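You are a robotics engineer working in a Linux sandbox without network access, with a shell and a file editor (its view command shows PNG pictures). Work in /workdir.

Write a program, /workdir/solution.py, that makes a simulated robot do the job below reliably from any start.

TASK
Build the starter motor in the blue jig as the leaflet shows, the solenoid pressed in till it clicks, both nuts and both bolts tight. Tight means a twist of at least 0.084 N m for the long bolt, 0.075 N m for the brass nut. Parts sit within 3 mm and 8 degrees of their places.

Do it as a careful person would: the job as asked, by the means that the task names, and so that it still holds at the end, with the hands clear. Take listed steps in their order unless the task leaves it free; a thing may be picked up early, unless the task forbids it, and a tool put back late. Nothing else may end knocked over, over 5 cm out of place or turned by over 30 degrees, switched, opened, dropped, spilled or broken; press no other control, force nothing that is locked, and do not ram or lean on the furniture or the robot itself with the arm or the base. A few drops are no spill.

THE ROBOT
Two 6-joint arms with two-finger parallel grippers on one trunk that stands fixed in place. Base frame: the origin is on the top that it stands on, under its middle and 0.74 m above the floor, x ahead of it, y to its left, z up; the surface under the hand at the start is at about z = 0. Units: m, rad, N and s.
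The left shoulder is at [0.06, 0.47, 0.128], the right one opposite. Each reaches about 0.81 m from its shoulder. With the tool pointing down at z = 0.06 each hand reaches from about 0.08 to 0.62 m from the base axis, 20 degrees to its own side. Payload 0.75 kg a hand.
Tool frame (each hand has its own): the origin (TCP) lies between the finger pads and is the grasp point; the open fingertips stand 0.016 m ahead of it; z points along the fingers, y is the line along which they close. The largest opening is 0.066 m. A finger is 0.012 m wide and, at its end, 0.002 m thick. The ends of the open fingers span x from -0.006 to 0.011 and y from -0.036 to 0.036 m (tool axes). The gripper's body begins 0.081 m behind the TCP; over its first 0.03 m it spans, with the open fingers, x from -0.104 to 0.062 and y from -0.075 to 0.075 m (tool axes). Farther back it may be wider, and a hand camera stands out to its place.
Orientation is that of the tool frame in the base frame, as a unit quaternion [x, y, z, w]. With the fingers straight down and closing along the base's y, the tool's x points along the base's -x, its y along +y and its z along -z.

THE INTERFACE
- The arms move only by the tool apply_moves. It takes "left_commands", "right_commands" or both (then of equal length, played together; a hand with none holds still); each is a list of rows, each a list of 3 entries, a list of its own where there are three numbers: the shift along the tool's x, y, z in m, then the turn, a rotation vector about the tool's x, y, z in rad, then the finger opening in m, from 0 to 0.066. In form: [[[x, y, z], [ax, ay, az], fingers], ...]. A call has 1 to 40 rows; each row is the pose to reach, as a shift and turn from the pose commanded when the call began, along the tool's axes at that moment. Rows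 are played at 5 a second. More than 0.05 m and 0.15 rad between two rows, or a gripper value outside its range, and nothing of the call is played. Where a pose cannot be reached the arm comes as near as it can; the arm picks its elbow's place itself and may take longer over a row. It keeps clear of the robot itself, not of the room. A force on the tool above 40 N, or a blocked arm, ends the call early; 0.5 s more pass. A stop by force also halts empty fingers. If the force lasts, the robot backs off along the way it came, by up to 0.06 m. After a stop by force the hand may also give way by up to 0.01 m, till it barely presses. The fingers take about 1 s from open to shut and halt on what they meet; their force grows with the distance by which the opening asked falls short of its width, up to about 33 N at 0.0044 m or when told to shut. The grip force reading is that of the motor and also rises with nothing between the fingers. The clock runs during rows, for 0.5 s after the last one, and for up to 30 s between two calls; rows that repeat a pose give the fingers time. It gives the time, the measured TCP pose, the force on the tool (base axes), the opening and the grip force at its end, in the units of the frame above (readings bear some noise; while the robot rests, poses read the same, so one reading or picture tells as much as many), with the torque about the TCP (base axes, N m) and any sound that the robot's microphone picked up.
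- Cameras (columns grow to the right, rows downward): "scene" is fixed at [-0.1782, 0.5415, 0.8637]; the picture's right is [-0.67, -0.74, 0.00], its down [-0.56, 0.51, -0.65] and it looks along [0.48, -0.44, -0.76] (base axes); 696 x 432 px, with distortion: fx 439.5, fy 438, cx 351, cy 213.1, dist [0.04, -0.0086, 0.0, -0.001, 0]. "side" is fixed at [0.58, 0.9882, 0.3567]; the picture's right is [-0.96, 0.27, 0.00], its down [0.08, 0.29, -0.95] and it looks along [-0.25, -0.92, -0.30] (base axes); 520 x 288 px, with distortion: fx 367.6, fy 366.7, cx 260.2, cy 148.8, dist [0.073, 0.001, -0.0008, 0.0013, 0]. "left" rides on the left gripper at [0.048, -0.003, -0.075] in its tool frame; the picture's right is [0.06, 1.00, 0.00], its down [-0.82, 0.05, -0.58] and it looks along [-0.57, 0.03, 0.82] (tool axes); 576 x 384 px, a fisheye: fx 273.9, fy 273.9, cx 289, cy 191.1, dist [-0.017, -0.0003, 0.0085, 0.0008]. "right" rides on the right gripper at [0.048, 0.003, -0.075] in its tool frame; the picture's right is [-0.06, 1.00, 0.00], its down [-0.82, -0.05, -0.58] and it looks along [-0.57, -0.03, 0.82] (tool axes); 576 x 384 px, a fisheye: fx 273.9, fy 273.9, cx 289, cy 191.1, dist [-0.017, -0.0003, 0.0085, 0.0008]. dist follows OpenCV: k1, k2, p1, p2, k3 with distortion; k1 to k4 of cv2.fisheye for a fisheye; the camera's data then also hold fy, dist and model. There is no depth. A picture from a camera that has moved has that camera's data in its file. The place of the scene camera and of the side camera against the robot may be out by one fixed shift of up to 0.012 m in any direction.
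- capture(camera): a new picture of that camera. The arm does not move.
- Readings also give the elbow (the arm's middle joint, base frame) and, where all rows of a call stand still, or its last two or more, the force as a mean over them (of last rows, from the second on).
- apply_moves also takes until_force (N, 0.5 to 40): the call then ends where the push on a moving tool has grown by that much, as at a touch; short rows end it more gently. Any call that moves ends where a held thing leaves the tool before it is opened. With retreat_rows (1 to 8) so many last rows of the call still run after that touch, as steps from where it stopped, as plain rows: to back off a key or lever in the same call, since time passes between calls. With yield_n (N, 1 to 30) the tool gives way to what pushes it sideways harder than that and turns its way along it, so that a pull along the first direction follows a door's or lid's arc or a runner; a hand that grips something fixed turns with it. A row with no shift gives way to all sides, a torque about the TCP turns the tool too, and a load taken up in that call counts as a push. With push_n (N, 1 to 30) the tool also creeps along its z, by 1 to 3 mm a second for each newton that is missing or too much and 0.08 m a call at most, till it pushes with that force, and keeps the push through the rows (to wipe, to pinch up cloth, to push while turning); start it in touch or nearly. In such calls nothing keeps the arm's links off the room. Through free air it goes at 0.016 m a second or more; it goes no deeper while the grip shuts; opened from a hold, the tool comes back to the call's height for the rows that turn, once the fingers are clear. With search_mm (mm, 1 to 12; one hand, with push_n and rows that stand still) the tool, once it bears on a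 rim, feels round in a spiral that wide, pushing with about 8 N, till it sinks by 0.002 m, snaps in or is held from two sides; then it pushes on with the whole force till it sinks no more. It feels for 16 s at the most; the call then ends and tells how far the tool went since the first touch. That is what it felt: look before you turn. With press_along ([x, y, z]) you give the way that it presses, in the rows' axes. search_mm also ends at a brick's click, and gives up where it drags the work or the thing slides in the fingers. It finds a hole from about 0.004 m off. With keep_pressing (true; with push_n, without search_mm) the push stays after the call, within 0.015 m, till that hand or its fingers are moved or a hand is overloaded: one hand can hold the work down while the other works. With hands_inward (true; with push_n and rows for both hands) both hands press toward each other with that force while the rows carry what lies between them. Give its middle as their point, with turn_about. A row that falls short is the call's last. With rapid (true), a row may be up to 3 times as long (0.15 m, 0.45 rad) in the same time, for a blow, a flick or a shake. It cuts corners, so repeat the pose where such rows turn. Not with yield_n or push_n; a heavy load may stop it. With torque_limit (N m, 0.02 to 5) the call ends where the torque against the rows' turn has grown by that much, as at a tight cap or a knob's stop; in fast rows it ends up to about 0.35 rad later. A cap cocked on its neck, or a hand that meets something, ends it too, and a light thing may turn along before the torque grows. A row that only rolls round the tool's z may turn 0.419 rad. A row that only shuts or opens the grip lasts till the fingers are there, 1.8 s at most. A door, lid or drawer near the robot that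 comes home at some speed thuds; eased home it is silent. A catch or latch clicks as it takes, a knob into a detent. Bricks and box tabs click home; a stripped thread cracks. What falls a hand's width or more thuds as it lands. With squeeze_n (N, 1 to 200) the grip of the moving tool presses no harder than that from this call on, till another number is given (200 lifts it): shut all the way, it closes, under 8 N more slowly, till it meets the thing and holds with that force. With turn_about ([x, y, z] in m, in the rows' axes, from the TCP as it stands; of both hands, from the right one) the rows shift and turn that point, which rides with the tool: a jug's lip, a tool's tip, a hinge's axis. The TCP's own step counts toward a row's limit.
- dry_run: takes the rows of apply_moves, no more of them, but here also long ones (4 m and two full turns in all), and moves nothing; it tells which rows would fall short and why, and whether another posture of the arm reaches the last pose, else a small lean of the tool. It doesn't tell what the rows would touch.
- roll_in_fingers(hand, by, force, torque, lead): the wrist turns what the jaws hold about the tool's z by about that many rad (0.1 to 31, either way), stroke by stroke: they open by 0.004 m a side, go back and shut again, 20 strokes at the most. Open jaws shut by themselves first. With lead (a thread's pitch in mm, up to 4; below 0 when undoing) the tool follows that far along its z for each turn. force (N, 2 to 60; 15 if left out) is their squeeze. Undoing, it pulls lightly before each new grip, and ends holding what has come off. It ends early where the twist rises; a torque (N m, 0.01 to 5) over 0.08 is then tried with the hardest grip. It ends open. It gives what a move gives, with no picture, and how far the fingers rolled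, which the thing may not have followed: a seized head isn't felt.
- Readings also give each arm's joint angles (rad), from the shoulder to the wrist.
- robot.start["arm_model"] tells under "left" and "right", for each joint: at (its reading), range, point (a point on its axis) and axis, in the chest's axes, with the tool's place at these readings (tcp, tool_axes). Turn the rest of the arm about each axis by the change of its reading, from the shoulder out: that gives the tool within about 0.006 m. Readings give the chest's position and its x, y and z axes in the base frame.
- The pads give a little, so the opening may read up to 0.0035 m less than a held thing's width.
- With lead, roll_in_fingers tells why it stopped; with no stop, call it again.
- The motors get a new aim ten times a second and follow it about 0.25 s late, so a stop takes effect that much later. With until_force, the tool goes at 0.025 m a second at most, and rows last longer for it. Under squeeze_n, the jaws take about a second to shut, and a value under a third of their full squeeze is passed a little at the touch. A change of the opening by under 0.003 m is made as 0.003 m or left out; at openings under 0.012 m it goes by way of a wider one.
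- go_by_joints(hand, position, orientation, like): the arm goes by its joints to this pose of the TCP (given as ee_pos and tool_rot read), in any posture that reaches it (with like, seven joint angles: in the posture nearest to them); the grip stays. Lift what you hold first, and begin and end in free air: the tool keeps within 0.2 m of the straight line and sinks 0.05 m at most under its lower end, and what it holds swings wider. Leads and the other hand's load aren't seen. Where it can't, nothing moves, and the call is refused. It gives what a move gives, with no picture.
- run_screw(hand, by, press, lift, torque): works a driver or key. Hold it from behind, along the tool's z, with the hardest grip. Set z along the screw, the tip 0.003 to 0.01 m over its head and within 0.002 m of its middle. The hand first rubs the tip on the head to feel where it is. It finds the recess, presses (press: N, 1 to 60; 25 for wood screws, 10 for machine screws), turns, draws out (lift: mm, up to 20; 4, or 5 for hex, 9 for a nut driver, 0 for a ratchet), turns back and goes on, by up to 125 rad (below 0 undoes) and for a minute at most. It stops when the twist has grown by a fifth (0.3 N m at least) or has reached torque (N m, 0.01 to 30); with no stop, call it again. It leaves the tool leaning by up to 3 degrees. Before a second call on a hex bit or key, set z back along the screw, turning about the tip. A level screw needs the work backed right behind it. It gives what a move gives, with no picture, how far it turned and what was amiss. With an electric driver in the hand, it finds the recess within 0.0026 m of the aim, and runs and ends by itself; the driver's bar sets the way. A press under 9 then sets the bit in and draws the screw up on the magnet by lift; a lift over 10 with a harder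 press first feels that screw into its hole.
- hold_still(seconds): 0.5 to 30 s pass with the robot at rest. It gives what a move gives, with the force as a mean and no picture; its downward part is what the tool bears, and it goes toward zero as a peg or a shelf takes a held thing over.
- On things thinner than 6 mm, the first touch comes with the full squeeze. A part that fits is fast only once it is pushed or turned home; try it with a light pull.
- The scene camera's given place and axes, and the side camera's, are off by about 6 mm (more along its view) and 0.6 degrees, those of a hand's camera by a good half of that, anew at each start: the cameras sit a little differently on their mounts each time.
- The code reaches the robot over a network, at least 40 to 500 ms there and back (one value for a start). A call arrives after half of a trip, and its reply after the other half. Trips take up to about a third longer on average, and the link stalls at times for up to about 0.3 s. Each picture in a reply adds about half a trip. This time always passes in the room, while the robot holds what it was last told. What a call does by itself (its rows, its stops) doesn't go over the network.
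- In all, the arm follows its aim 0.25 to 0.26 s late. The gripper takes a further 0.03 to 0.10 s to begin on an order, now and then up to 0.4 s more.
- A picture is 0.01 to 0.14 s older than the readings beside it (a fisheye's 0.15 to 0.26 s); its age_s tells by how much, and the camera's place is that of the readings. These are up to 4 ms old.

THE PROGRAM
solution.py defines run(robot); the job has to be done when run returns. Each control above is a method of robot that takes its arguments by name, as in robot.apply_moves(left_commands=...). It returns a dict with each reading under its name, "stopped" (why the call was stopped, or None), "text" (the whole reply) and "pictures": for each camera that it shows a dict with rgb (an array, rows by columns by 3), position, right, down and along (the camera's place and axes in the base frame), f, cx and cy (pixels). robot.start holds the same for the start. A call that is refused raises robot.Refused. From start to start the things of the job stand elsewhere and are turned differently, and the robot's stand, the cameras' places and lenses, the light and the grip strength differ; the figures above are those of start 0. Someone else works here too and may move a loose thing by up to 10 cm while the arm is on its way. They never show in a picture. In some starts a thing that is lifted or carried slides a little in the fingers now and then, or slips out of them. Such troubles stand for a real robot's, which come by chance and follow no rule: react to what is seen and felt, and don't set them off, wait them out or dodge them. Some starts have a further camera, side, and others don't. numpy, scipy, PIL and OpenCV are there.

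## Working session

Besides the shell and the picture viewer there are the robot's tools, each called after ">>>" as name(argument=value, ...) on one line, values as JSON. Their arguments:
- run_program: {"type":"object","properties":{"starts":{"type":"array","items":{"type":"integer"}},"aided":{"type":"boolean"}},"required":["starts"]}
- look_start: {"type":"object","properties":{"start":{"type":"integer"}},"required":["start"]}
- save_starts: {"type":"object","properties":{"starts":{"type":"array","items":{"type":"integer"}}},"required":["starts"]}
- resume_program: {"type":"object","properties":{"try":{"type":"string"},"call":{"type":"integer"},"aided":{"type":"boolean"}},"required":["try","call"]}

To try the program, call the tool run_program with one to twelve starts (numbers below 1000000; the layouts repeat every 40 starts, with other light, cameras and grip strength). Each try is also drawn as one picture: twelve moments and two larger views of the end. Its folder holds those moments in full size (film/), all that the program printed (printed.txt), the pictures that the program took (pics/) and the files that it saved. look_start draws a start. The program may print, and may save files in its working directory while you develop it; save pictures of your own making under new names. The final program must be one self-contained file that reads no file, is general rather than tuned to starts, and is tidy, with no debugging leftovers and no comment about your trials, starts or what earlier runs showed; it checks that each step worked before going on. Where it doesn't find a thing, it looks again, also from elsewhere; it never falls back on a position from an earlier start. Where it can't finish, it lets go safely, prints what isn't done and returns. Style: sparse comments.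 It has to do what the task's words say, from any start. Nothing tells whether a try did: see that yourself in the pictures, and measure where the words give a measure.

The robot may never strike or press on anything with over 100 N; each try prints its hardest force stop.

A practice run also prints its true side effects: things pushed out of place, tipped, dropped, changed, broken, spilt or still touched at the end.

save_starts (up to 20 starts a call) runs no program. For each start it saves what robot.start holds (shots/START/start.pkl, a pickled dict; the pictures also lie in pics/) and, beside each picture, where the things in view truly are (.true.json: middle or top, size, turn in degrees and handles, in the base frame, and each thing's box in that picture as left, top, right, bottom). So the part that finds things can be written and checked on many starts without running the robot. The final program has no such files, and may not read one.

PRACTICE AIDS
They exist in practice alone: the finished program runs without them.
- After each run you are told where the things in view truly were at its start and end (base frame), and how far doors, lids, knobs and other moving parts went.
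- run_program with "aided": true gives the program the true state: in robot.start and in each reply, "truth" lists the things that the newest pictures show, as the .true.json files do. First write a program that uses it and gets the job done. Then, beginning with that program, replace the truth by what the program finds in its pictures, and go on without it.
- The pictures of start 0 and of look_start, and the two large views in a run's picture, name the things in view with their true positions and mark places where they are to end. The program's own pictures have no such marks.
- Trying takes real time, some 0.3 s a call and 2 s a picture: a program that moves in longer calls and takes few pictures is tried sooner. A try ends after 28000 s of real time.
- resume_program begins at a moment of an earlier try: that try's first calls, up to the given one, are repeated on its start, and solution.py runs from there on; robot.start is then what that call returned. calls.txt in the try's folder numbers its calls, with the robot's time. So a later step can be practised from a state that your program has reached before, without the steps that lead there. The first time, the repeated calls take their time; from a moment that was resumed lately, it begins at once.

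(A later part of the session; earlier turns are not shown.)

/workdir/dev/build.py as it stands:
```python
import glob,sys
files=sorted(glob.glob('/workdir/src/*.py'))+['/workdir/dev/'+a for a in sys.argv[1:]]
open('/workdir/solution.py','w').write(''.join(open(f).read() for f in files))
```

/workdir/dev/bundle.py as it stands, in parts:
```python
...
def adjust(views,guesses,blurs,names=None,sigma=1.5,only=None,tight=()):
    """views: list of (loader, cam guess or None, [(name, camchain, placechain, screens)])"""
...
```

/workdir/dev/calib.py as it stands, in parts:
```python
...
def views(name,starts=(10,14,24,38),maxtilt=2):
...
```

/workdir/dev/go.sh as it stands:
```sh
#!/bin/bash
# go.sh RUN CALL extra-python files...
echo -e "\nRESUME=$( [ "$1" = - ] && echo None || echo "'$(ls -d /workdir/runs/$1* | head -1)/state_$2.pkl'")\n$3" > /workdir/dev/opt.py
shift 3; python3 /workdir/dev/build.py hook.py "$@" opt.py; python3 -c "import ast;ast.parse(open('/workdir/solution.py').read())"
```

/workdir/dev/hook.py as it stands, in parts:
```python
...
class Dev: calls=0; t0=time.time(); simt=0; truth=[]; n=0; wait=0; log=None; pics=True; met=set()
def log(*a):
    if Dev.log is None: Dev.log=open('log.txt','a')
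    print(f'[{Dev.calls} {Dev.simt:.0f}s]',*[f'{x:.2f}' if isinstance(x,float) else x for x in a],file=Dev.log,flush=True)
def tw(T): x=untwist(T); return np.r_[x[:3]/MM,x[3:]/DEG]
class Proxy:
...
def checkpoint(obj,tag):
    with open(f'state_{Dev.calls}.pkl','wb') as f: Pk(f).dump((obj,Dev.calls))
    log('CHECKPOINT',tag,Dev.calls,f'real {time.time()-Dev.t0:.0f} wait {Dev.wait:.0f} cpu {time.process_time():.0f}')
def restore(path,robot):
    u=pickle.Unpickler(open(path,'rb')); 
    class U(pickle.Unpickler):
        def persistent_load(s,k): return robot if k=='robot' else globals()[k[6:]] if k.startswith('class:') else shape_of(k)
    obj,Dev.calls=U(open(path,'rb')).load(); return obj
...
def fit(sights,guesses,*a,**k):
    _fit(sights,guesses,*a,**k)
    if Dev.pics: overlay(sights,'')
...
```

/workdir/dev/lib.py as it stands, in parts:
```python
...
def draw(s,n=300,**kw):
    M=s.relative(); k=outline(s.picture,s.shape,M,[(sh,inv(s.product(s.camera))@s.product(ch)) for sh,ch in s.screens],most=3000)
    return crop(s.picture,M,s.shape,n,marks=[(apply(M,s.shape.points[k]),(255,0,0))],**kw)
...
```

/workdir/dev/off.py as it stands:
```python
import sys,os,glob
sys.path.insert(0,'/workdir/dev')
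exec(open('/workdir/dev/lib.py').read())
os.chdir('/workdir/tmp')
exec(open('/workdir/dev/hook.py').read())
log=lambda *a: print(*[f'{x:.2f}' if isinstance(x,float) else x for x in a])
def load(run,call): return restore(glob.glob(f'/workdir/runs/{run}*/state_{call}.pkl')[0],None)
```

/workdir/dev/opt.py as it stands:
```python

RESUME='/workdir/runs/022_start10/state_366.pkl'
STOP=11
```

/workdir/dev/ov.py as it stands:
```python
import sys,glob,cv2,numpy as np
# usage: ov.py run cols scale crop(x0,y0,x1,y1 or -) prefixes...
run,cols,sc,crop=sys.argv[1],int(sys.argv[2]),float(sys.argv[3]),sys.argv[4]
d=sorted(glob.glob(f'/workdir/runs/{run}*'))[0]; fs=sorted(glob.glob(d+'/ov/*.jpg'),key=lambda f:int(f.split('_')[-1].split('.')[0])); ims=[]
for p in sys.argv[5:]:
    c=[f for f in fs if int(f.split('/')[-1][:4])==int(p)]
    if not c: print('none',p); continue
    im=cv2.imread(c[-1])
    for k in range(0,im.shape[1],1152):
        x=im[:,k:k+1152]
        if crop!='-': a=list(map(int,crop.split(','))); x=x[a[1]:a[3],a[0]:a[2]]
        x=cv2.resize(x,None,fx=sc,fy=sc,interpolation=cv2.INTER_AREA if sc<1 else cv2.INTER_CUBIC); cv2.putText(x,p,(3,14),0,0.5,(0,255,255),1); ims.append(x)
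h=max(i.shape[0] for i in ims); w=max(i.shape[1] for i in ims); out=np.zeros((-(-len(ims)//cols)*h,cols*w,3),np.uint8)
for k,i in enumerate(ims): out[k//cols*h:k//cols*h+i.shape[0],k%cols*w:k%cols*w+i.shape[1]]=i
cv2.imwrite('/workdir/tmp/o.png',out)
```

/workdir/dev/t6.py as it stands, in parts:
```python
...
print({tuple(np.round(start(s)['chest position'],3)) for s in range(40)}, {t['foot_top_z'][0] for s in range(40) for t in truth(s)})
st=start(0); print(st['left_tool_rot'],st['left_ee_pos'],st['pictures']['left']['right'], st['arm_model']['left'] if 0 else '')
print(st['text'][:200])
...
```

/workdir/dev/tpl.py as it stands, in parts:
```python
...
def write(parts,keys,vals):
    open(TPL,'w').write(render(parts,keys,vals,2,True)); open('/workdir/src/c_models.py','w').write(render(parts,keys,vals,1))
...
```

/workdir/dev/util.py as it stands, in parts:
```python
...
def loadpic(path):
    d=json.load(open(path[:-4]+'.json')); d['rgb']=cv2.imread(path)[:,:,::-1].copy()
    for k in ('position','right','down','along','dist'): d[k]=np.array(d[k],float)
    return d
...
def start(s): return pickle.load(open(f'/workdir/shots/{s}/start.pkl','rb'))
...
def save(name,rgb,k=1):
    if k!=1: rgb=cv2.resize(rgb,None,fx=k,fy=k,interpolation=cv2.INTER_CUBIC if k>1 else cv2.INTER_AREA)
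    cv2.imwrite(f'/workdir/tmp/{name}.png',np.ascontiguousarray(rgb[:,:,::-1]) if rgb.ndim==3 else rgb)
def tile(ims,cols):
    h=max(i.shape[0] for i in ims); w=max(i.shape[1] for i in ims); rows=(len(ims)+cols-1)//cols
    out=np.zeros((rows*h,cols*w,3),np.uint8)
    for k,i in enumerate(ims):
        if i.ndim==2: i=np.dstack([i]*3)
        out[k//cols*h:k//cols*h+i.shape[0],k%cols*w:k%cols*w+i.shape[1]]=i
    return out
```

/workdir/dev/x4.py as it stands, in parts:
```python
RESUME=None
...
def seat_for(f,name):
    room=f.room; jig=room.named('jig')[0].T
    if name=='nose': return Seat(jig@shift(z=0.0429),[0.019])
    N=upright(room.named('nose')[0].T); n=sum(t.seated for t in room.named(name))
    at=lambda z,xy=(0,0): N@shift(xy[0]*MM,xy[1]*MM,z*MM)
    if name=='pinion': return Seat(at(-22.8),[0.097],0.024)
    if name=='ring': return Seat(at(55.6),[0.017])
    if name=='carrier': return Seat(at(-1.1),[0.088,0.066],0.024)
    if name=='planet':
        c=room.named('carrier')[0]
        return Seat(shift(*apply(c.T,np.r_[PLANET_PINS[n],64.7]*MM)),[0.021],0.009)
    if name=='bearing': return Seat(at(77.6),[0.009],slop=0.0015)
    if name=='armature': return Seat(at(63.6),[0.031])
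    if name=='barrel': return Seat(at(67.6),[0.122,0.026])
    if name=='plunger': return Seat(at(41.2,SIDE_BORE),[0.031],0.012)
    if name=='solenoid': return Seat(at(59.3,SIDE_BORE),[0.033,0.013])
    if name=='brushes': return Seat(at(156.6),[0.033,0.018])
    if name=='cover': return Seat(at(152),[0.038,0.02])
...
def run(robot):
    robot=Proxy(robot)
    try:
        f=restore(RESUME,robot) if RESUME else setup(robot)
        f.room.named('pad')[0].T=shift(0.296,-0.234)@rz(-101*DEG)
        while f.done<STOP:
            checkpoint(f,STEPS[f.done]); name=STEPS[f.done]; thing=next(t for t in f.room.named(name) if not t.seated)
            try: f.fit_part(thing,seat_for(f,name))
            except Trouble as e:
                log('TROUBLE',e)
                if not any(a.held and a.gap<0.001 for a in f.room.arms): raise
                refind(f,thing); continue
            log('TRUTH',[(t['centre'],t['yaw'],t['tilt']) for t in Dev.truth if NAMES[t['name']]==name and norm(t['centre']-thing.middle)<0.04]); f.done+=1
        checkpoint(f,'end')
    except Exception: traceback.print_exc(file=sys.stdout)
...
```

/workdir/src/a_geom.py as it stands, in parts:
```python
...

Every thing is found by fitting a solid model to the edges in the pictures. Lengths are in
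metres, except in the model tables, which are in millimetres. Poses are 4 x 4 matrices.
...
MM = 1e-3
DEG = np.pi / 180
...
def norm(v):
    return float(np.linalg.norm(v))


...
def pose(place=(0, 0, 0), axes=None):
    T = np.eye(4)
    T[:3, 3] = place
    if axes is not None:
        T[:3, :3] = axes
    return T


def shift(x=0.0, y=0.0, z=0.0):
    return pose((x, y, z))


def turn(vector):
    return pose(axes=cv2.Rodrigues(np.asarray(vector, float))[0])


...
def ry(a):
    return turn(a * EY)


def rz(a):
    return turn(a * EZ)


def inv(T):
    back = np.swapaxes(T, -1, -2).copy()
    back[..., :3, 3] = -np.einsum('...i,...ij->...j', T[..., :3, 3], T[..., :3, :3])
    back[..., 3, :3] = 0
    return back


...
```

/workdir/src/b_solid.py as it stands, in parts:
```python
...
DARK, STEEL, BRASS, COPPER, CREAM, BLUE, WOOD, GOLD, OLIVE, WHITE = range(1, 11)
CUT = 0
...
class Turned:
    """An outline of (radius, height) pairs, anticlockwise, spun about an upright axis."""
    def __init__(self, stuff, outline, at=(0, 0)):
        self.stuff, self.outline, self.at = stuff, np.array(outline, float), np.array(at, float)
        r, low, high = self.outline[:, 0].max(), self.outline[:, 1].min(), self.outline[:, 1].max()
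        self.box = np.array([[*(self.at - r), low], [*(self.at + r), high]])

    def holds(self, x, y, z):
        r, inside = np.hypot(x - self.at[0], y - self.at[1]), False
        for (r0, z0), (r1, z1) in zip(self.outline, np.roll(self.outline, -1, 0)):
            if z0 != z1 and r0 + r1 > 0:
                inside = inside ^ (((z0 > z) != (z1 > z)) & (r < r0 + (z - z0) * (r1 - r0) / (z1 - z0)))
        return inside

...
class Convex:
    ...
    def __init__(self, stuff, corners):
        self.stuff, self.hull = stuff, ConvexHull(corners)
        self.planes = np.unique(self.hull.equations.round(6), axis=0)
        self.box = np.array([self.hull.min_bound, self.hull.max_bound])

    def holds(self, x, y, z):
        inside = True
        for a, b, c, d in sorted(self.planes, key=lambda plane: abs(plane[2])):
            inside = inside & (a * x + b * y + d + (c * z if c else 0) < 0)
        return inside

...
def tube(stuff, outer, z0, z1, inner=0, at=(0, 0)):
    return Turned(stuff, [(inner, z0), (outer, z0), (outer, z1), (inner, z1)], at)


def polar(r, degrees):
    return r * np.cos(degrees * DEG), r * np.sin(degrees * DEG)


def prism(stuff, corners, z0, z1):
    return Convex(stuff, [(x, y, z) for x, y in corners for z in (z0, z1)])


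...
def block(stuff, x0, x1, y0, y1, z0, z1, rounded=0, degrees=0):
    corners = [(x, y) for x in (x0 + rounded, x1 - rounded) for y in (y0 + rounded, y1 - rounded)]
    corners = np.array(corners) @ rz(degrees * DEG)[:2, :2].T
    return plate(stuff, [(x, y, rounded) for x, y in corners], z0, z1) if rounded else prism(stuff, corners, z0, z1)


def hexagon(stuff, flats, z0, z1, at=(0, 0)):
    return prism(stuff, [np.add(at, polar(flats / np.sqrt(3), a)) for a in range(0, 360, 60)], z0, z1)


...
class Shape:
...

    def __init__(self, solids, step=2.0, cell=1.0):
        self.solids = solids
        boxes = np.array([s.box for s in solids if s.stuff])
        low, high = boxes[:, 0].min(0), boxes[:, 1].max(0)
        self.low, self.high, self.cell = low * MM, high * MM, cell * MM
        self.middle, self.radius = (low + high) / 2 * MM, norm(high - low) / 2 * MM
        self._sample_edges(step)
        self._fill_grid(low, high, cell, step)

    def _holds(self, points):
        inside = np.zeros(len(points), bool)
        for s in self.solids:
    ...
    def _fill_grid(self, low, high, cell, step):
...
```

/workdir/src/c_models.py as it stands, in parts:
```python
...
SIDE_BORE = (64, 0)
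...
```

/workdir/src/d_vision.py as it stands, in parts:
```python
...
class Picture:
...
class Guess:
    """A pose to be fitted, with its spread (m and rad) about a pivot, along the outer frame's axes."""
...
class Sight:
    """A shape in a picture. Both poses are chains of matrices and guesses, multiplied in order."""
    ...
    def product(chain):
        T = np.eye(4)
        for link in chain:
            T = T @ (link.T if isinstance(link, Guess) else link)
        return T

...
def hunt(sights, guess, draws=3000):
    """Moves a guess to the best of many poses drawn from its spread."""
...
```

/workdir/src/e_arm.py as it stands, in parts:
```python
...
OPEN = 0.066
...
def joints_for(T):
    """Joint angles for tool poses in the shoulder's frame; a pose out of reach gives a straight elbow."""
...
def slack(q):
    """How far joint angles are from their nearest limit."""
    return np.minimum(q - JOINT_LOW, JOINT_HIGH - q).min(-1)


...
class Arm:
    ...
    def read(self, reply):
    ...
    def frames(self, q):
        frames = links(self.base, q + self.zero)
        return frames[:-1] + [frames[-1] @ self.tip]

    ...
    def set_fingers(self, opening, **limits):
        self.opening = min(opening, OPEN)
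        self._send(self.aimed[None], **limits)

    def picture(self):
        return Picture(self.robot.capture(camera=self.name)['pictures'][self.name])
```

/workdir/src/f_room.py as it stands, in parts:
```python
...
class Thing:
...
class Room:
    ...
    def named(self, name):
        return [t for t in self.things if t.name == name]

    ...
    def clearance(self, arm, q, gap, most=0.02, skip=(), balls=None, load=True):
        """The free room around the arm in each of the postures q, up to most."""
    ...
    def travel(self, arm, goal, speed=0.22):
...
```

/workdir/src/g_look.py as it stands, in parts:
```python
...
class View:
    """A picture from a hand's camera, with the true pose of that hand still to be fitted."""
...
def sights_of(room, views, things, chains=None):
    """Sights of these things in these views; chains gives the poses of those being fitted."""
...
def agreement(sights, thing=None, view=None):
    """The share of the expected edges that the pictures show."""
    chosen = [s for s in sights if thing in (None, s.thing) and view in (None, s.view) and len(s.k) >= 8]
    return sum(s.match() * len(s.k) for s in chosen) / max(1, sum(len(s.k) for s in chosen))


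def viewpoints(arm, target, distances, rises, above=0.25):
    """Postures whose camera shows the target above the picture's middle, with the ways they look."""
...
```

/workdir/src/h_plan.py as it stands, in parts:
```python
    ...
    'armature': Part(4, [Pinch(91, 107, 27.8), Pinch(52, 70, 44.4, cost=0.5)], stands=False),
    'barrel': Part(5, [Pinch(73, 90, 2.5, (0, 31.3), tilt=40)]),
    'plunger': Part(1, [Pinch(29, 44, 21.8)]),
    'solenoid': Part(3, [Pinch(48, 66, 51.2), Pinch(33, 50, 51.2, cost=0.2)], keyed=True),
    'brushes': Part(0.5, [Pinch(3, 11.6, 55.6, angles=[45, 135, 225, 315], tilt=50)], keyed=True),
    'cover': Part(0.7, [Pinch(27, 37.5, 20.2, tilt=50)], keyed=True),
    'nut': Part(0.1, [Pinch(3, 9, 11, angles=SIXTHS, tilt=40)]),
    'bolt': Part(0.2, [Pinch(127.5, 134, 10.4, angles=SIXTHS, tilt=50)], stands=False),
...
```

```bash
cd /workdir; cat > dev/x5.py <<'E'

def looks(f,arm,target,n=3,dist=(0.14,0.17),rises=(40,60,80)):
    room=f.room; arm.base=arm.fitted; arm.set_fingers(OPEN)
    q,fr=viewpoints(arm,target,dist,rises,0.2); k=(room.clearance(arm,q,OPEN,0.03)>0.02)&(slack(q)>0.12); q,fr=q[k],fr[k]; views=[]; ways=[]
    for i in range(n):
        sc=np.linalg.norm(fr[:,None,:3,2]-ways,axis=-1).min(1) if ways else -fr[:,2,2]
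        j=(sc-0.1*np.abs(q-arm.q).max(1)).argmax(); ways.append(fr[j,:3,2]); room.travel(arm,q[j]); views.append(View(arm))
    return views
def orient(f,thing,views,poses):
    res=[]; Dev.pics=False
    for T in poses:
        g=Guess(T,(0.004,0.004,0.002),0.12,thing.shape.middle); ss=sights_of(f.room,views,[thing],{thing:[g]}); hunt(ss,g,800); fit(ss,[g],(3,1.5,1)); res.append((agreement(ss),g.T))
    res.sort(key=lambda r:-r[0]); log('orient',np.array([r[0] for r in res[:8]])*100); Dev.pics=True
    g=Guess(res[0][1],0.002,0.05,thing.shape.middle); ss=sights_of(f.room,views,[thing],{thing:[g]}); fit(ss,[g]+[v.tool for v in views]); thing.T=g.T; log(thing.name,tw(g.T),agreement(ss))
def run(robot):
    robot=Proxy(robot)
    try:
        f=restore(RESUME,robot); room=f.room; arm=room.arms[1]
        th=room.named('solenoid')[0]; c=th.middle; views=looks(f,arm,c); sh=th.shape
        orient(f,th,views,[pose(c)@rz(a*np.pi/6)@ry(np.pi/2)@rz(r*np.pi/4)@pose(-sh.middle) for a in range(12) for r in range(4)])
        orient(f,th,views,[th.T@rz(r*np.pi/6) for r in range(12)])
        th=room.named('brushes')[0]; c=th.middle; views=looks(f,arm,c); sh=th.shape
        orient(f,th,views,[pose(c)@rz(-154*DEG)@turn(38*DEG*np.array([np.cos(a*np.pi/8),np.sin(a*np.pi/8),0]))@pose(-sh.middle) for a in range(16)])
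        for p in ((0.294,-0.411),(0.324,0.073)): room.things.append(Thing('nut',shift(*p)))
        th=room.named('nut')[0]; views=looks(f,arm,th.middle,4,(0.115,0.125),(35,50,80)); orient(f,th,views,[th.T@rz(a*15*DEG) for a in range(4)])
        pickle.dump([(v.picture.rgb,v.picture.__dict__['focal'],v.picture.centre,v.picture.dist,inv(Sight.product(v.camera))@th.T) for v in views],open('nut.pkl','wb'))
        checkpoint(f,'x')
    except Exception: traceback.print_exc(file=sys.stdout)
E
dev/go.sh 026 482 "STOP=11" x4.py x5.py
```

```text
(no output)
```

>>> resume_program(try="026_start10", call=482)

```text
start 10: the program ran to its end; ended at 646 s after 23 calls; force stops 0; side effects: none; picture: runs/027_start10/film.png
truly, at the start (base frame, m): nose casting middle [0.315, 0.212, 0.035], turned -102.0 degrees; pinion clutch middle [0.567, 0.224, 0.038], turned -176.0 degrees; ring gear middle [0.583, 0.362, 0.013], turned -61.0 degrees; planet carrier middle [0.252, 0.357, 0.038], turned 127.0 degrees; planet gear middle [0.239, 0.086, 0.006], turned -24.0 degrees; planet gear middle [0.184, 0.111, 0.006], turned 162.0 degrees; planet gear middle [0.206, 0.251, 0.006], turned 96.0 degrees; bearing plate middle [0.442, 0.015, 0.005], turned 166.0 degrees; armature middle [0.472, 0.42, 0.06], turned -100.0 degrees; magnet barrel middle [0.583, -0.402, 0.045], turned 69.0 degrees; solenoid plunger middle [0.224, -0.331, 0.022], turned -32.0 degrees; brush plate middle [0.252, -0.21, 0.016], turned -154.0 degrees; brush cover middle [0.19, -0.082, 0.02], turned -88.0 degrees; new solenoid middle [0.398, -0.414, 0.026], turned 106.0 degrees; long bolt middle [0.478, -0.195, 0.071], turned -111.0 degrees; long bolt middle [0.463, -0.236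, 0.071], turned -111.0 degrees
truly, at the end (base frame, m): nose casting middle [0.323, -0.044, 0.079], turned -90.0 degrees; ring gear middle [0.325, -0.029, 0.111], turned 91.0 degrees; armature middle [0.325, -0.03, 0.167], turned -72.0 degrees; magnet barrel middle [0.325, -0.029, 0.155], turned 128.0 degrees; solenoid plunger middle [0.325, -0.093, 0.106], turned -34.0 degrees; brush plate middle [0.252, -0.21, 0.016], turned -154.0 degrees; brush cover middle [0.19, -0.082, 0.02], turned -88.0 degrees; new solenoid middle [0.398, -0.414, 0.026], turned 106.0 degrees; long bolt middle [0.478, -0.195, 0.071], turned -111.0 degrees; long bolt middle [0.463, -0.236, 0.071], turned -111.0 degrees; brass nut middle [0.294, -0.411, 0.005], turned 99.0 degrees; brass nut middle [0.324, 0.073, 0.005], turned 23.0 degrees; square block middle [0.296, -0.234, 0.012], turned -101.0 degrees; bolt block middle [0.471, -0.216, 0.021], turned -111.0 degrees; shaft block middle [0.48, 0.24, 0.021], turned -90.0 degrees; starter leaflet middle [0.644, -0.034, 0.133], turned -89.0 degrees
```

```bash
cd /workdir; cat runs/027*/log.txt | cut -c1-200; ls runs/027*/ov
```

```text
[489 615s] orient [35.  34.  33.9 33.5 33.4 33.3 33.3 33.2]
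[489 615s] solenoid [ 411.3 -455.2   23.3  -81.8   55.5   79.9] 0.45
[489 615s] orient [46.  45.4 44.5 43.1 43.  42.7 42.5 42.3]
[489 615s] solenoid [ 411.5 -455.1   23.7  -53.5  -78.6  -60.1] 0.45
[496 630s] orient [46.7 46.5 46.5 26.4 24.5 23.3 22.8 21.5]
[496 630s] brushes [ 267.4 -192.5   22.4   25.1  -47.2 -148.5] 0.50
[505 646s] orient [53.5 53.5 52.9 52.8]
[505 646s] nut [ 291.5 -404.4    4.3    0.1   -1.    34.6] 0.63
[505 646s] CHECKPOINT x 505 real 155 wait 25 cpu 5
0489_1.jpg
0489_2.jpg
0496_3.jpg
0505_4.jpg
```

```bash
cd /workdir; python3 dev/ov.py 027 4 1.0 370,60,780,420 489 496 505
```

```text
(no output)
```

View /workdir/tmp/o.png

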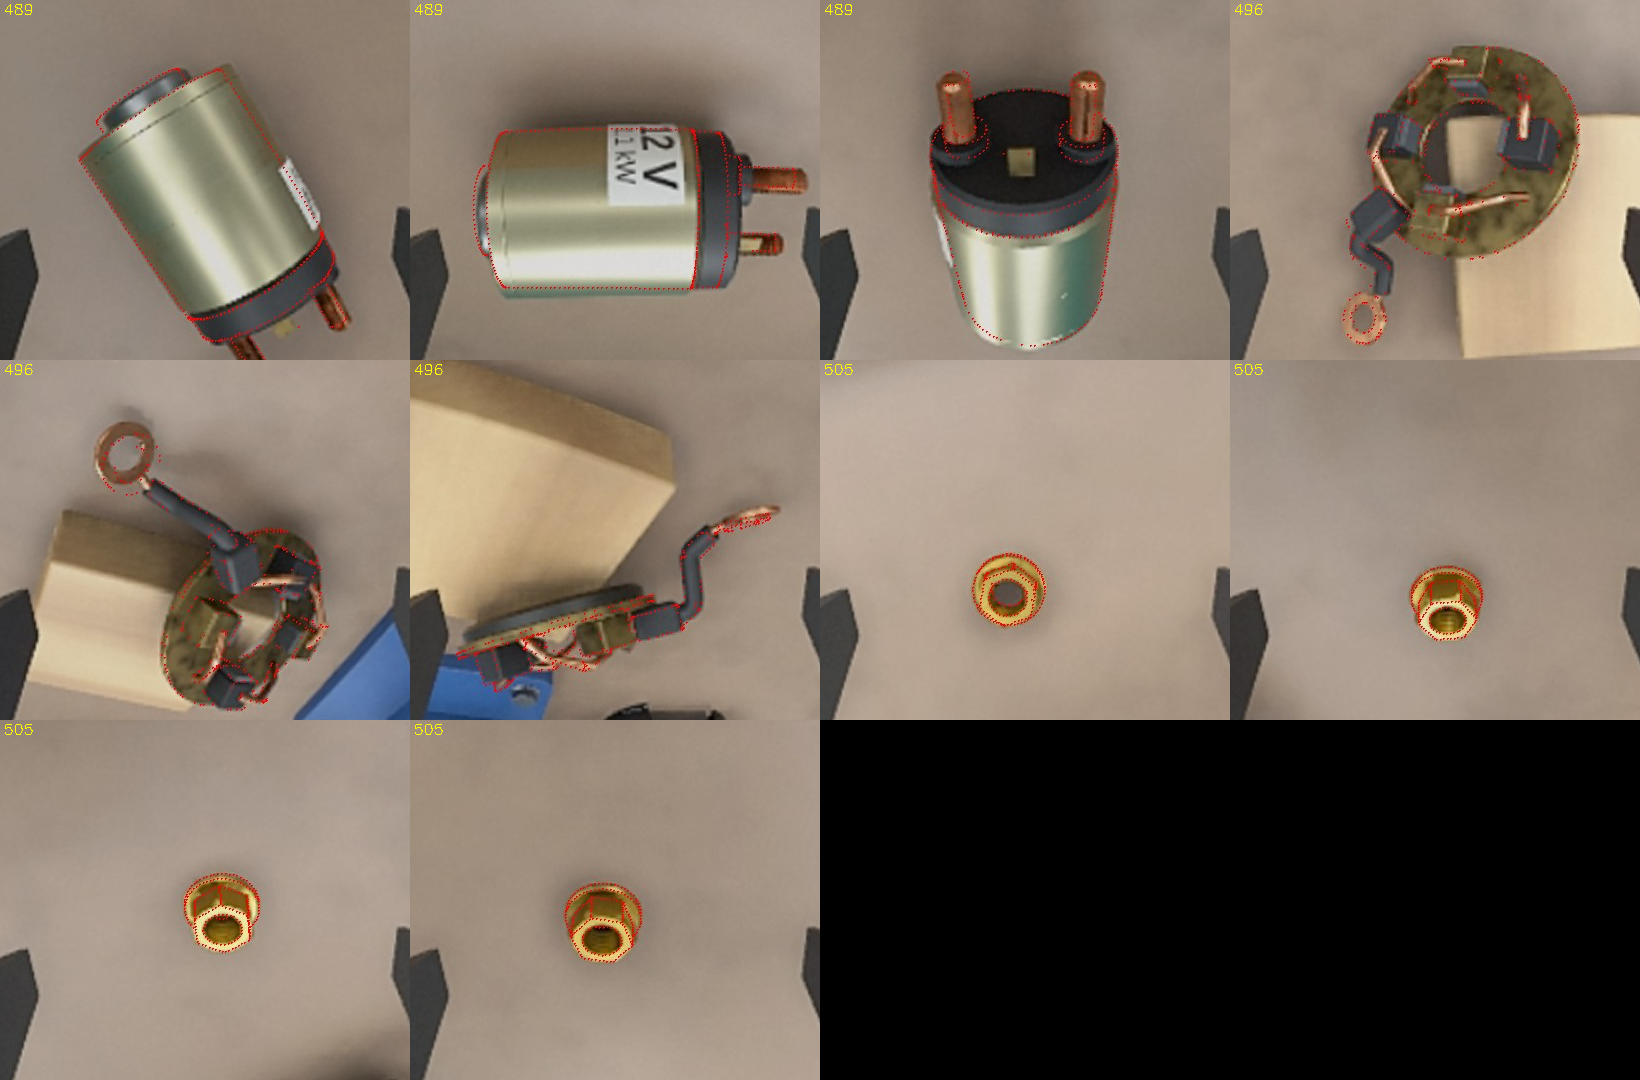

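```bash
cd /workdir; cat dev/bundle.py dev/tpl.py; grep -n -A12 -e "def make_solenoid" -e "def make_brushes" dev/models.tpl | cut -c1-220; grep -A2 "def make_nut" dev/models.tpl
```

```text
from wcam import *
import tpl
from scipy.spatial import cKDTree
G=globals()
class Raw:
    def __init__(s,solids,step=2.0,cell=1.0):
        s.P,s.T=(np.concatenate(x) for x in list(zip(*(e for o in solids for e in o.edges(step))))[:2])
def build(parts,keys,vals,names,raw=False):
    ns=dict(G)
    if raw: ns['Shape']=Raw
    exec(tpl.render(parts,keys,vals),ns); return {n:ns['make_'+n]() for n in names}
def derivs(parts,keys,vals,owner,names,free):
    S=build(parts,keys,vals,names); D={n:({},) for n in names}; D={n:{} for n in names}
    for k in free:
        own=names if '-' in owner[k] else [n for n in names if n in owner[k]]
        v=dict(vals); v[k]+=0.004
        for n,r in build(parts,keys,v,own,True).items():
            sh=S[n]; P=sh.points.astype(float)/MM; tree=cKDTree(np.c_[r.P,np.abs(r.T)*0.2])
            dist,j=tree.query(np.c_[P,np.abs(sh.tangents)*0.2],k=2); j=np.where((dist[:,1]<0.03)&(dist[:,0]<0.0005),j[:,1],j[:,0])
            d=(r.P[j]-P)/0.004; d[np.linalg.norm(d,axis=1)>4]=0; d[np.abs(d)<0.02]=0
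            if d.any(): D[n][k]=d.astype('f4')
    return S,{n:(list(d),np.stack(list(d.values()),-1)) for n,d in D.items() if d}
def adjust(views,guesses,blurs,names=None,sigma=1.5,only=None,tight=()):
    """views: list of (loader, cam guess or None, [(name, camchain, placechain, screens)])"""
    parts,keys,vals,owner=tpl.parse(); v0=dict(vals)
    names=names or sorted({x[0] for v in views for x in v[2]}|{y[0] for v in views for x in v[2] for y in x[3]})
    free=[k for k in vals if ('-' in owner[k] and only is None) or owner[k]&set(only or names) or k in (only or ())]
    for blur in blurs:
        t0=time.time(); S_,D=derivs(parts,keys,vals,owner,names,free); S.update(S_)
        pi={k:i for i,k in enumerate(free)}; np_=len(free); slot={id(g):np_+6*i+np.arange(6) for i,g in enumerate(guesses)}; n=np_+6*len(guesses)
        data=[]; ms={}
        for load,cam,items in views:
            pic=load(); rows=[]
            for name,cc,pc,scr in items:
                si=Sight(pic,cc,S[name],pc,[(S[a],b) for a,b in scr]); si.choose(); si.k=si.k[:250]
                if len(si.k)<10: continue
                m=si.match(); ms.setdefault(name,[]).append(m)
                if m<0.25 and blur<1.1: continue
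                si.search(int(2.5*blur+2)); cols=[];Js=[]; Jc=np.zeros((len(si.k),6))
                if name in D:
                    ks,d=D[name]; cols.append([pi[k] for k in ks]); Js.append(np.einsum('na,nak->nk',si.J[:,:3],d[si.k])*MM)
                for g,lev in si.levers():
                    if g is cam: Jc=si.J@lev
                    elif id(g) in slot: cols.append(slot[id(g)]); Js.append(si.J@lev)
                if not cols: cols=[[0]]; Js=[np.zeros((len(si.k),1))]
                dist=norm(apply(si.relative(),si.shape.middle)); si.picture=None; si.J=None; si.offsets=si.offsets.astype('f4'); si.strength=si.strength.astype('f4')
                rows.append((si,np.concatenate(cols),np.hstack(Js).astype('f4'),Jc.astype('f4'),min(1,0.18/dist)**2))
            data.append((cam,rows))
        x=np.zeros(n); xc=np.zeros((len(data),6))
        for it in range(5):
            H=np.zeros((n,n)); b=np.zeros(n); keep=[]
            sg=np.array([0.1 if k in tight else sigma for k in free])
            H[range(np_),range(np_)]=30/sg**2; b[:np_]=-30*(np.array([vals[k]-v0[k] for k in free])+x[:np_])/sg**2
            for g in guesses:
                i=slot[id(g)]; H[np.ix_(i,i)]+=g.weight*3; b[i]-=3*g.weight@(g.moved()+x[i])
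            for vi,(cam,rows) in enumerate(data):
                Hc=cam.weight.copy() if cam else np.eye(6); bc=-cam.weight@(cam.moved()+xc[vi]) if cam else np.zeros(6); B=np.zeros((6,n))
                for si,cols,J,Jc,tr in rows:
                    gap,w=si.pull(J@x[cols]+Jc@xc[vi],blur); w=w*tr*min(0.5,60/len(w))/(0.15+0.3*blur*blur)
                    Jw=J.T*w; np.add.at(H,np.ix_(cols,cols),Jw@J); np.add.at(b,cols,Jw@gap); Hc+=(Jc.T*w)@Jc; bc+=Jc.T@(w*gap); np.add.at(B.T,cols,Jw@Jc)
                u=np.flatnonzero(B.any(0)); B=B[:,u]; Hi=np.linalg.inv(Hc); H[np.ix_(u,u)]-=B.T@Hi@B; b[u]-=B.T@Hi@bc; keep.append((u,B,Hi,bc))
            dx=np.linalg.solve(H,b)*1.3; x+=dx
            for vi,(u,B,Hi,bc) in enumerate(keep): xc[vi]+=Hi@(bc*1.3-B@dx[u])
        for k in free: vals[k]+=x[pi[k]]
        for g in guesses: g.T=g.T@twist(x[slot[id(g)]])
        for vi,(cam,_) in enumerate(data):
            if cam: cam.T=cam.T@twist(xc[vi])
        print(blur,f'{time.time()-t0:.0f}s',' '.join(f'{k[:4]} {np.median(v):.2f}' for k,v in ms.items()),flush=True)
    tpl.write(parts,keys,vals); S.update(build(parts,keys,vals,names))
    print(' '.join(f'{k}:{v0[k]:.1f}>{vals[k]:.1f}' for k in free if abs(vals[k]-v0[k])>0.6))
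import re
TPL='/workdir/dev/models.tpl'
def parse():
    t=open(TPL).read(); vals={}; n=[0]; owner={}
    parts=re.split('«(.*?)»',t); keys=[]
    cur='-'
    for i in range(1,len(parts),2):
        m=re.findall(r'def make_(\w+)',parts[i-1]); cur=m[-1] if m else cur
        s=parts[i]
        if '=' in s: k,v=s.split('='); vals[k]=float(v); keys.append((k,'def'))
        elif re.match(r'-?\d',s): n[0]+=1; k=f'{cur}.{n[0]}'; vals[k]=float(s); keys.append((k,'anon'))
        else: k=s; keys.append((s,'use'))
        owner.setdefault(k,set()).add(cur)
    return parts,keys,vals,owner
def render(parts,keys,vals,digits=6,template=False):
    out=list(parts)
    for i,(k,kind) in zip(range(1,len(parts),2),keys):
        v=f'{round(vals[k],digits):.10g}'
        out[i]=v if not template else '«'+{'def':f'{k}={v}','anon':v,'use':k}[kind]+'»'
    return ''.join(out)
def write(parts,keys,vals):
    open(TPL,'w').write(render(parts,keys,vals,2,True)); open('/workdir/src/c_models.py','w').write(render(parts,keys,vals,1))
if __name__=='__main__':
    p,k,v,o=parse(); write(p,k,v); print(len(v))
98:def make_solenoid():
99-    return Shape([
100-        tube(STEEL, «14.9», 0, «o0=7.3», «11.5»), tube(GOLD, «25.61», «o0», «o1=66.5»), tube(DARK, «25.06», «o1», «o2=74.65»),
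101-        *[tube(DARK, «5.85», «o2», «o3=79.83», at=at) for at in STUDS],
102-        *[Turned(COPPER, [(0, «o3»), («o4=2.9», «o3»), («o4», «96.03»), («3.11», 97), (0, 97)], at) for at in STUDS],
103-        block(BRASS, «14.57», «14.72», -3, 3, «o2», «85.03»), tube(CUT, «2», «o0», 11, at=(«20», 0))], 1.5, 0.7)
104-
105-
106:def make_brushes():
107-    holders = ((OLIVE, 45), (DARK, 135), (OLIVE, 225), (DARK, 315))
108-    pigtail = [(«21.89», «-0.28», «11.81»), («21.61», «9.47», «14.33»), («14.03», «21.41», «3.58»)]
109-    return Shape([
110-        tube(OLIVE, «32.98», 0, «h0=1.64», «14.89»),
111-        *[block(stuff, «16.65», «27.75», -«h1=5.72», «h1», «h0», «h2=11.56», degrees=angle) for stuff, angle in holders],
112-        *[piece for _, angle in holders[:3] for piece in wire(COPPER, 1.3, *apply(rz(angle * DEG), pigtail))],
113-        block(DARK, «25.34», «39.56», -«h3=5.23», «h3», «4.88», «12.52», degrees=«6.54»),
114-        *wire(DARK, «2.66», («39.04», «5.03», «9.11»), («44.41», «6.06», «5.81»), («47.24», «8.04», «-8.36»), («54», «11.52», «-12.17»)),
115-        tube(COPPER, «8.6», «e0=-13.85», «e0» + 1.2, «5.25», at=EYE)], 1.5, 0.6)
116-
117-
118-def make_cover():
def make_nut():
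    return Shape([tube(BRASS, «8», 0, «u0=2»), hexagon(BRASS, «11», «u0», «u1=9»), tube(CUT, «4», 0, «u1»)], 0.8, 0.4)
```

```bash
cd /workdir; head -12 dev/wcam.py | cut -c1-200; ls runs/027*/pics | grep png | tr '\n' ' '; python3 - <<'E'
p='dev/models.tpl'; s=open(p).read()
s=s.replace("(«o4=2.9», «o3»), («o4», «96.03»), («3.11», 97), (0, 97)]","(«o4=3.9», «o3»), («o4», «96»), («3», «o5=97»), (0, «o5»)]")
s=s.replace("tube(DARK, «5.85»","tube(DARK, «6.8»")
s=s.replace("block(BRASS, «14.57», «14.72», -3, 3, «o2», «85.03»), tube(CUT, «2», «o0», 11, at=(«20», 0))], 1.5, 0.7)","block(BRASS, «sp=15», «sp» + 1, -«sw=3.1», «sw», «o2», «85»), tube(CUT, «2», «o0», 11, at=(«20», 0))], 1.5, 0.7)")
s=s.replace("tube(OLIVE, «32.98», 0, «h0=1.64», «14.89»),","tube(OLIVE, «32.98», 0, «h0=1.64», «14.89»), tube(DARK, «29.5», «-4», 0, «26»),")
s=s.replace("tube(BRASS, «8», 0, «u0=2»), hexagon(BRASS, «11», «u0», «u1=9»), tube(CUT, «4», 0, «u1»)]","Turned(BRASS, [(0, 0), («u2=8.5», 0), («u2», «1.2»), (6, «2.6»), (0, 2.6)]), hexagon(BRASS, «13», 1, «u1=9»), tube(CUT, «4», 0, «u1»)]")
open(p,'w').write(s)
E
python3 dev/tpl.py
cat > dev/refit.py <<'E'
exec(open('/workdir/dev/off.py').read())
S={}
exec(open('/workdir/dev/bundle.py').read().replace('from wcam import *',''))
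def camera_of(arm,d,s):
    st=start(s); rd=pose(st[arm.name+'_ee_pos'],Rotation.from_quat(st[arm.name+'_tool_rot']).as_matrix())
    T=Picture(d).given@inv(inv(rd)@Picture(st['pictures'][arm.name]).given)
    return arm.frames(joints_for(inv(arm.shoulder)@T))[-1]@arm.mount
E
cat > tmp/t.py <<'E'
exec(open('/workdir/dev/refit.py').read())
f=load('027',505); room=f.room; arm=room.arms[1]; arm.base=arm.fitted
fs=sorted(glob.glob('/workdir/runs/027*/pics/*_right.png'))[-10:]; names=['solenoid']*3+['brushes']*3+['nut']*4
G_={n:Guess(room.named(n)[0].T,0.004,0.1) for n in set(names)}
G_['nut']=Guess(shift(*G_['nut'].T[:2,3])@rz(34*DEG),(0.004,0.004,0.001),(0.01,0.01,0.1))
if G_['solenoid'].T[2,0]<0: G_['solenoid']=Guess(G_['solenoid'].T@rz(np.pi),0.004,0.1)
views=[]
for p,n in zip(fs,names):
    d=loadpic(p); cam=Guess(camera_of(arm,d,10),0.0015,0.005); views.append((lambda d=d:Picture(d),cam,[(n,[cam],[G_[n]],[])]))
adjust(views,list(G_.values()),(4,3,2,1.5,1,1,0.7,0.7),names=list(G_))
ims=[]
for l,cam,((n,cc,pc,_),) in views: ims.append(draw(Sight(l(),cc,S[n],pc),400))
save('o',tile(ims,4)); print({n:tw(g.T) for n,g in G_.items()})
pickle.dump({n:g.T for n,g in G_.items()},open('/workdir/tmp/poses.pkl','wb'))
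E
python3 tmp/t.py; grep -A2 "def make_nut" src/c_models.py
```

```text
from calib import *
def mask_fingers(pic,gap=0.066):
    k=gap/0.066
    for s in (-1,1):
        poly=np.array([(76*k,137),(76*k,170),(128,384),(300,384),(300,185),(235,185),(100,140)]); poly[:,0]=289+s*poly[:,0]
        cv2.fillPoly(pic.blocked,[poly.astype(np.int32)],1)
def world_cam(p,s,extra=(),rel=None):
    pic=Picture(p); mask_fingers(pic)
    things=[(S[NAMES[t['name']]],truepose(t),t['name']) for t in truth(s) if (t['tilt']<=1 or t['tilt']==8) and t['name'] in NAMES and t['name'] not in('long bolt',)]+list(extra)
    things=[x for x in things if pic.shows(pic.pixels(apply(inv(pic.given)@x[1],x[0].middle))) and norm(apply(x[1],x[0].middle)-pic.given[:3,3])<0.5]
    if len(things)<2: return None
    P=[];Tn=[];W=[]
535_left.png 538_right.png 540_right.png 542_right.png 545_right.png 547_right.png 550_right.png 553_right.png 555_right.png 557_right.png 559_right.png 212
4 1s sole 0.27 brus 0.40 nut 0.32
3 1s sole 0.38 brus 0.43 nut 0.54
2 1s sole 0.44 brus 0.45 nut 0.61
1.5 1s sole 0.48 brus 0.49 nut 0.70
1 1s sole 0.58 brus 0.49 nut 0.72
1 1s sole 0.60 brus 0.52 nut 0.74
0.7 1s sole 0.62 brus 0.49 nut 0.74
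0.7 1s sole 0.62 brus 0.50 nut 0.74
stud:15.4>16.1 solenoid.81:25.6>26.6 o1:66.5>64.5 solenoid.82:25.1>24.5 o2:74.7>75.3 solenoid.83:6.8>7.4 h0:1.6>2.5 nut.131:1.2>0.4
{'brushes': array([ 267.5, -192.5,   22.6,   24.5,  -47.8, -149.1]), 'nut': array([ 292.1, -404.4,    0.2,    0.1,   -0.1,   37.7]), 'solenoid': array([ 410.3, -454.7,   25.2,  -56.6,  -75.4,  -57.5])}
def make_nut():
    return Shape([Turned(BRASS, [(0, 0), (8.5, 0), (8.5, 0.4), (6, 2.6), (0, 2.6)]), hexagon(BRASS, 12.6, 1, 9.1), tube(CUT, 4.1, 0, 9.1)], 0.8, 0.4)
```

View /workdir/tmp/o.png

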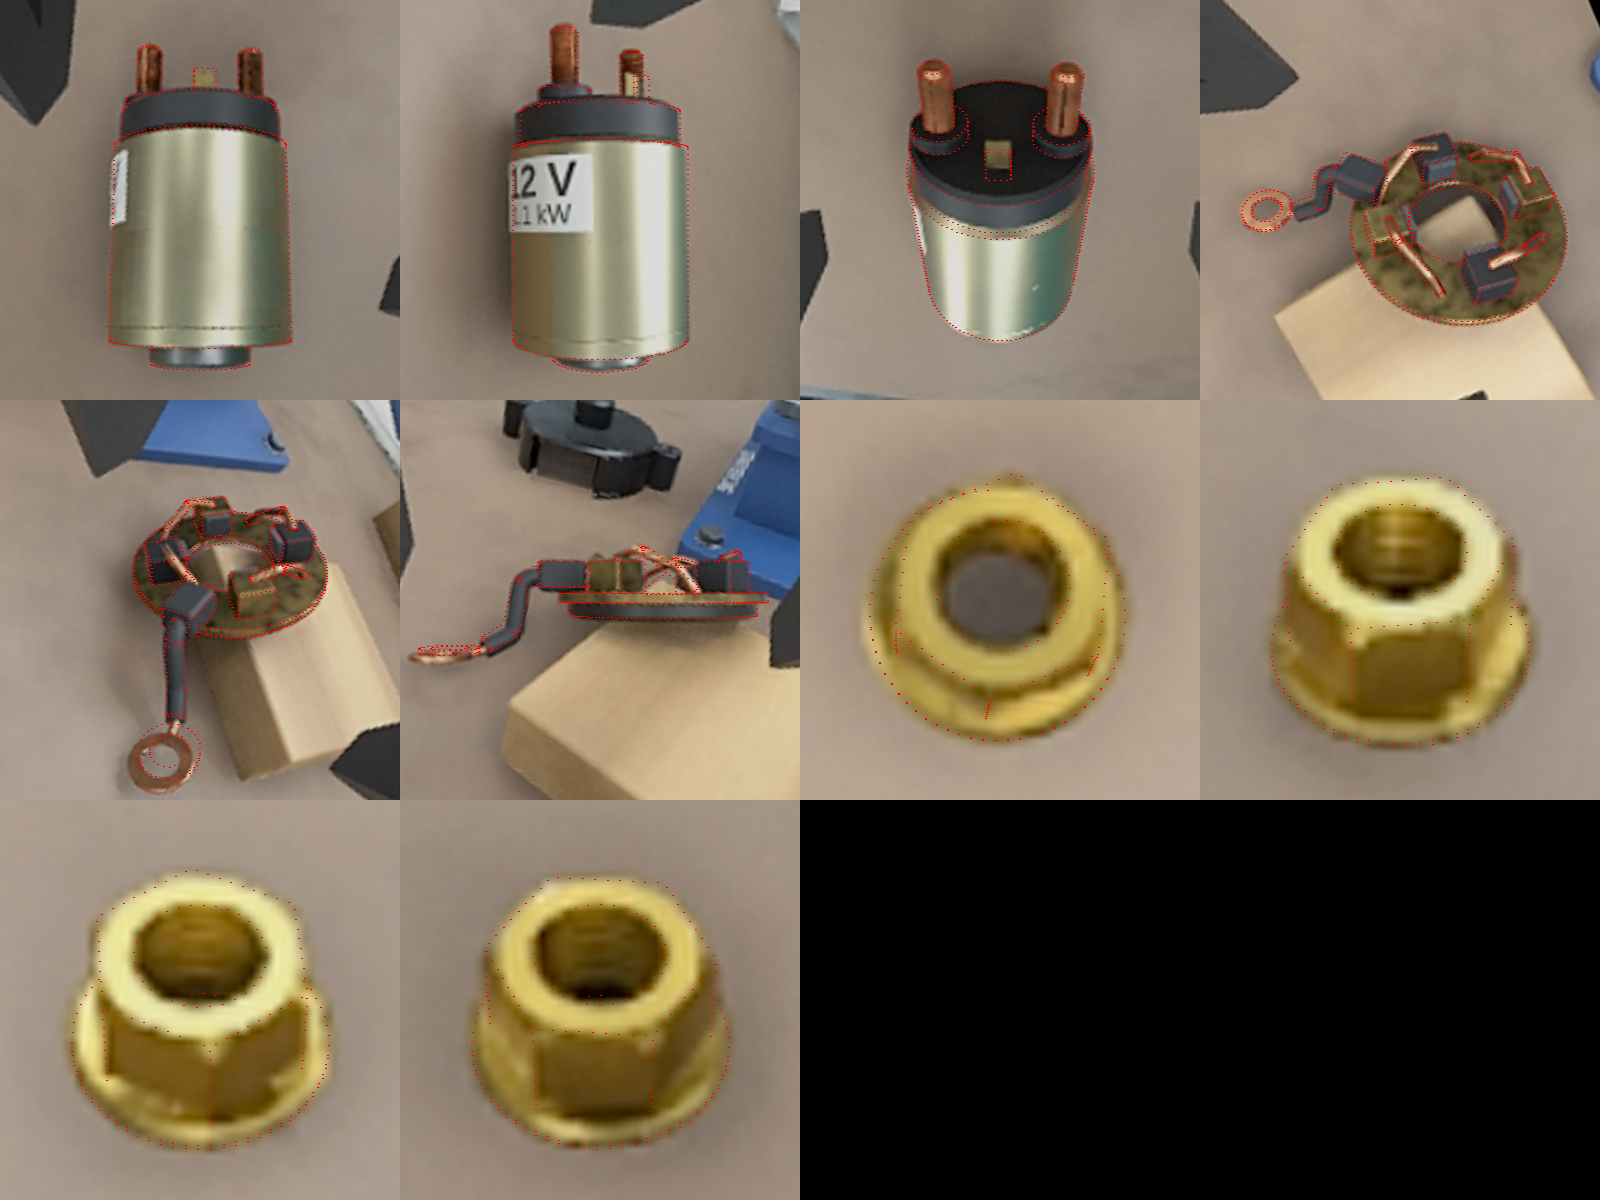

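```bash
cd /workdir; python3 - <<'E'
import re
p='dev/models.tpl'; s=open(p).read()
s=re.sub('«sp=[^»]*»','«sp=12»',s); s=re.sub('«e0=[^»]*»','«e0=-15.5»',s)
s=s.replace("at=(«20», 0))], 1.5, 0.7)","at=(«20», 0))], 1.5, 0.7,\n        paint=prism(WHITE, [polar(r, a) for r in (24, 40) for a in (-135, -45)], 42.5, 61.5))") if "at=(«20», 0))], 1.5, 0.7)" in s else print('NO')
open(p,'w').write(s)
p='src/b_solid.py'; s=open(p).read()
s=s.replace("def __init__(self, solids, step=2.0, cell=1.0):","def __init__(self, solids, step=2.0, cell=1.0, paint=None):")
s=s.replace("        self._fill_grid(low, high, cell, step)\n","        self._fill_grid(low, high, cell, step)\n        if paint:\n            self.skin_stuff[paint.holds(*self.skin.T / MM)] = paint.stuff\n")
open(p,'w').write(s)
p='dev/bundle.py'; s=open(p).read()
s=s.replace("step=2.0,cell=1.0):","step=2.0,cell=1.0,paint=None):"); open(p,'w').write(s)
E
python3 dev/tpl.py; python3 tmp/t.py | tail -3; sed -n '/def make_solenoid/,/def make_cover/p' src/c_models.py; head -8 src/c_models.py
```

```text
212
0.7 2s sole 0.68 brus 0.52 nut 0.74
o1:64.5>63.7
{'solenoid': array([ 409.9, -454.6,   25.6,  -57.2,  -75.7,  -57.3]), 'brushes': array([ 267.7, -192.5,   22.5,   23.9,  -47.4, -149.4]), 'nut': array([ 292.1, -404.3,    0.3,    0.1,   -0.1,   37.4])}
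def make_solenoid():
    return Shape([
        tube(STEEL, 14.4, 0, 6.6, 11.5), tube(GOLD, 26.6, 6.6, 63.7), tube(DARK, 24.5, 63.7, 75.3),
        *[tube(DARK, 7.7, 75.3, 79.8, at=at) for at in STUDS],
        *[Turned(COPPER, [(0, 79.8), (3.9, 79.8), (3.9, 96.4), (2.8, 97.5), (0, 97.5)], at) for at in STUDS],
        block(BRASS, 12, 12 + 1, -3.1, 3.1, 75.3, 85.1), tube(CUT, 2, 6.6, 11, at=(20, 0))], 1.5, 0.7,
        paint=prism(WHITE, [polar(r, a) for r in (24, 40) for a in (-135, -45)], 42.5, 61.5))


def make_brushes():
    holders = ((OLIVE, 45), (DARK, 135), (OLIVE, 225), (DARK, 315))
    pigtail = [(21.8, -0.4, 11.9), (21.6, 9.3, 14.8), (13.8, 21.6, 3.7)]
    return Shape([
        tube(OLIVE, 32.8, 0, 2.7, 15.2), tube(DARK, 29.7, -4.2, 0, 26),
        *[block(stuff, 16.8, 27.8, -5.8, 5.8, 2.7, 11.9, degrees=angle) for stuff, angle in holders],
        *[piece for _, angle in holders[:3] for piece in wire(COPPER, 1.3, *apply(rz(angle * DEG), pigtail))],
        block(DARK, 25.3, 39.2, -5.4, 5.4, 4.8, 12.3, degrees=6.7),
        *wire(DARK, 2.6, (39, 5, 9), (44.3, 5.9, 5.8), (47.2, 8, -8.4), (54, 11.7, -12.2)),
        tube(COPPER, 8.5, -15.4, -15.4 + 1.2, 5.3, at=EYE)], 1.5, 0.6)


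def make_cover():

PINS = [polar(51.8, 180), polar(51.8, -54.4)]
EARS = [(0, 42), (0, -42)]
SIDE_BORE = (63.8, 0)
STUDS = [(0, 16.2), (0, -16.2)]
PLANET_PINS = [polar(15.2, a) for a in (90, 210, 330)]
EYE = (63.8, 16.2)
```

```bash
cd /workdir; sed -i "s/Part(3, \[Pinch(48, 66, 51.2), Pinch(33, 50, 51.2, cost=0.2)\]/Part(4, [Pinch(47, 63, 53), Pinch(33, 49, 53, cost=0.1)]/; s/Pinch(3, 9, 11, angles=SIXTHS/Pinch(3, 9, 12.8, angles=SIXTHS/; s/'barrel': Part(5,/'barrel': Part(5.7,/; s/'plunger': Part(1,/'plunger': Part(1.3,/" src/h_plan.py
python3 - <<'E'
p='/workdir/dev/x4.py'; s=open(p).read()
s=s.replace("        f.room.named('pad')[0].T=shift(0.296,-0.234)@rz(-101*DEG)\n","        exec(PRE)\n").replace("at(59.3,SIDE_BORE),[0.033,0.013]","at(60.8,SIDE_BORE),[0.031,0.011]").replace("at(156.6),[0.033,0.018]","at(157.6),[0.036,0.02]")
s+="PRE=''\n"
open(p,'w').write(s)
E
dev/go.sh 027 505 "STOP=12;PAUSE=True;PRE='''for n,T in pickle.load(open('/workdir/tmp/poses.pkl','rb')).items(): f.room.named(n)[0].T=T'''" x4.py
```

```text
(no output)
```

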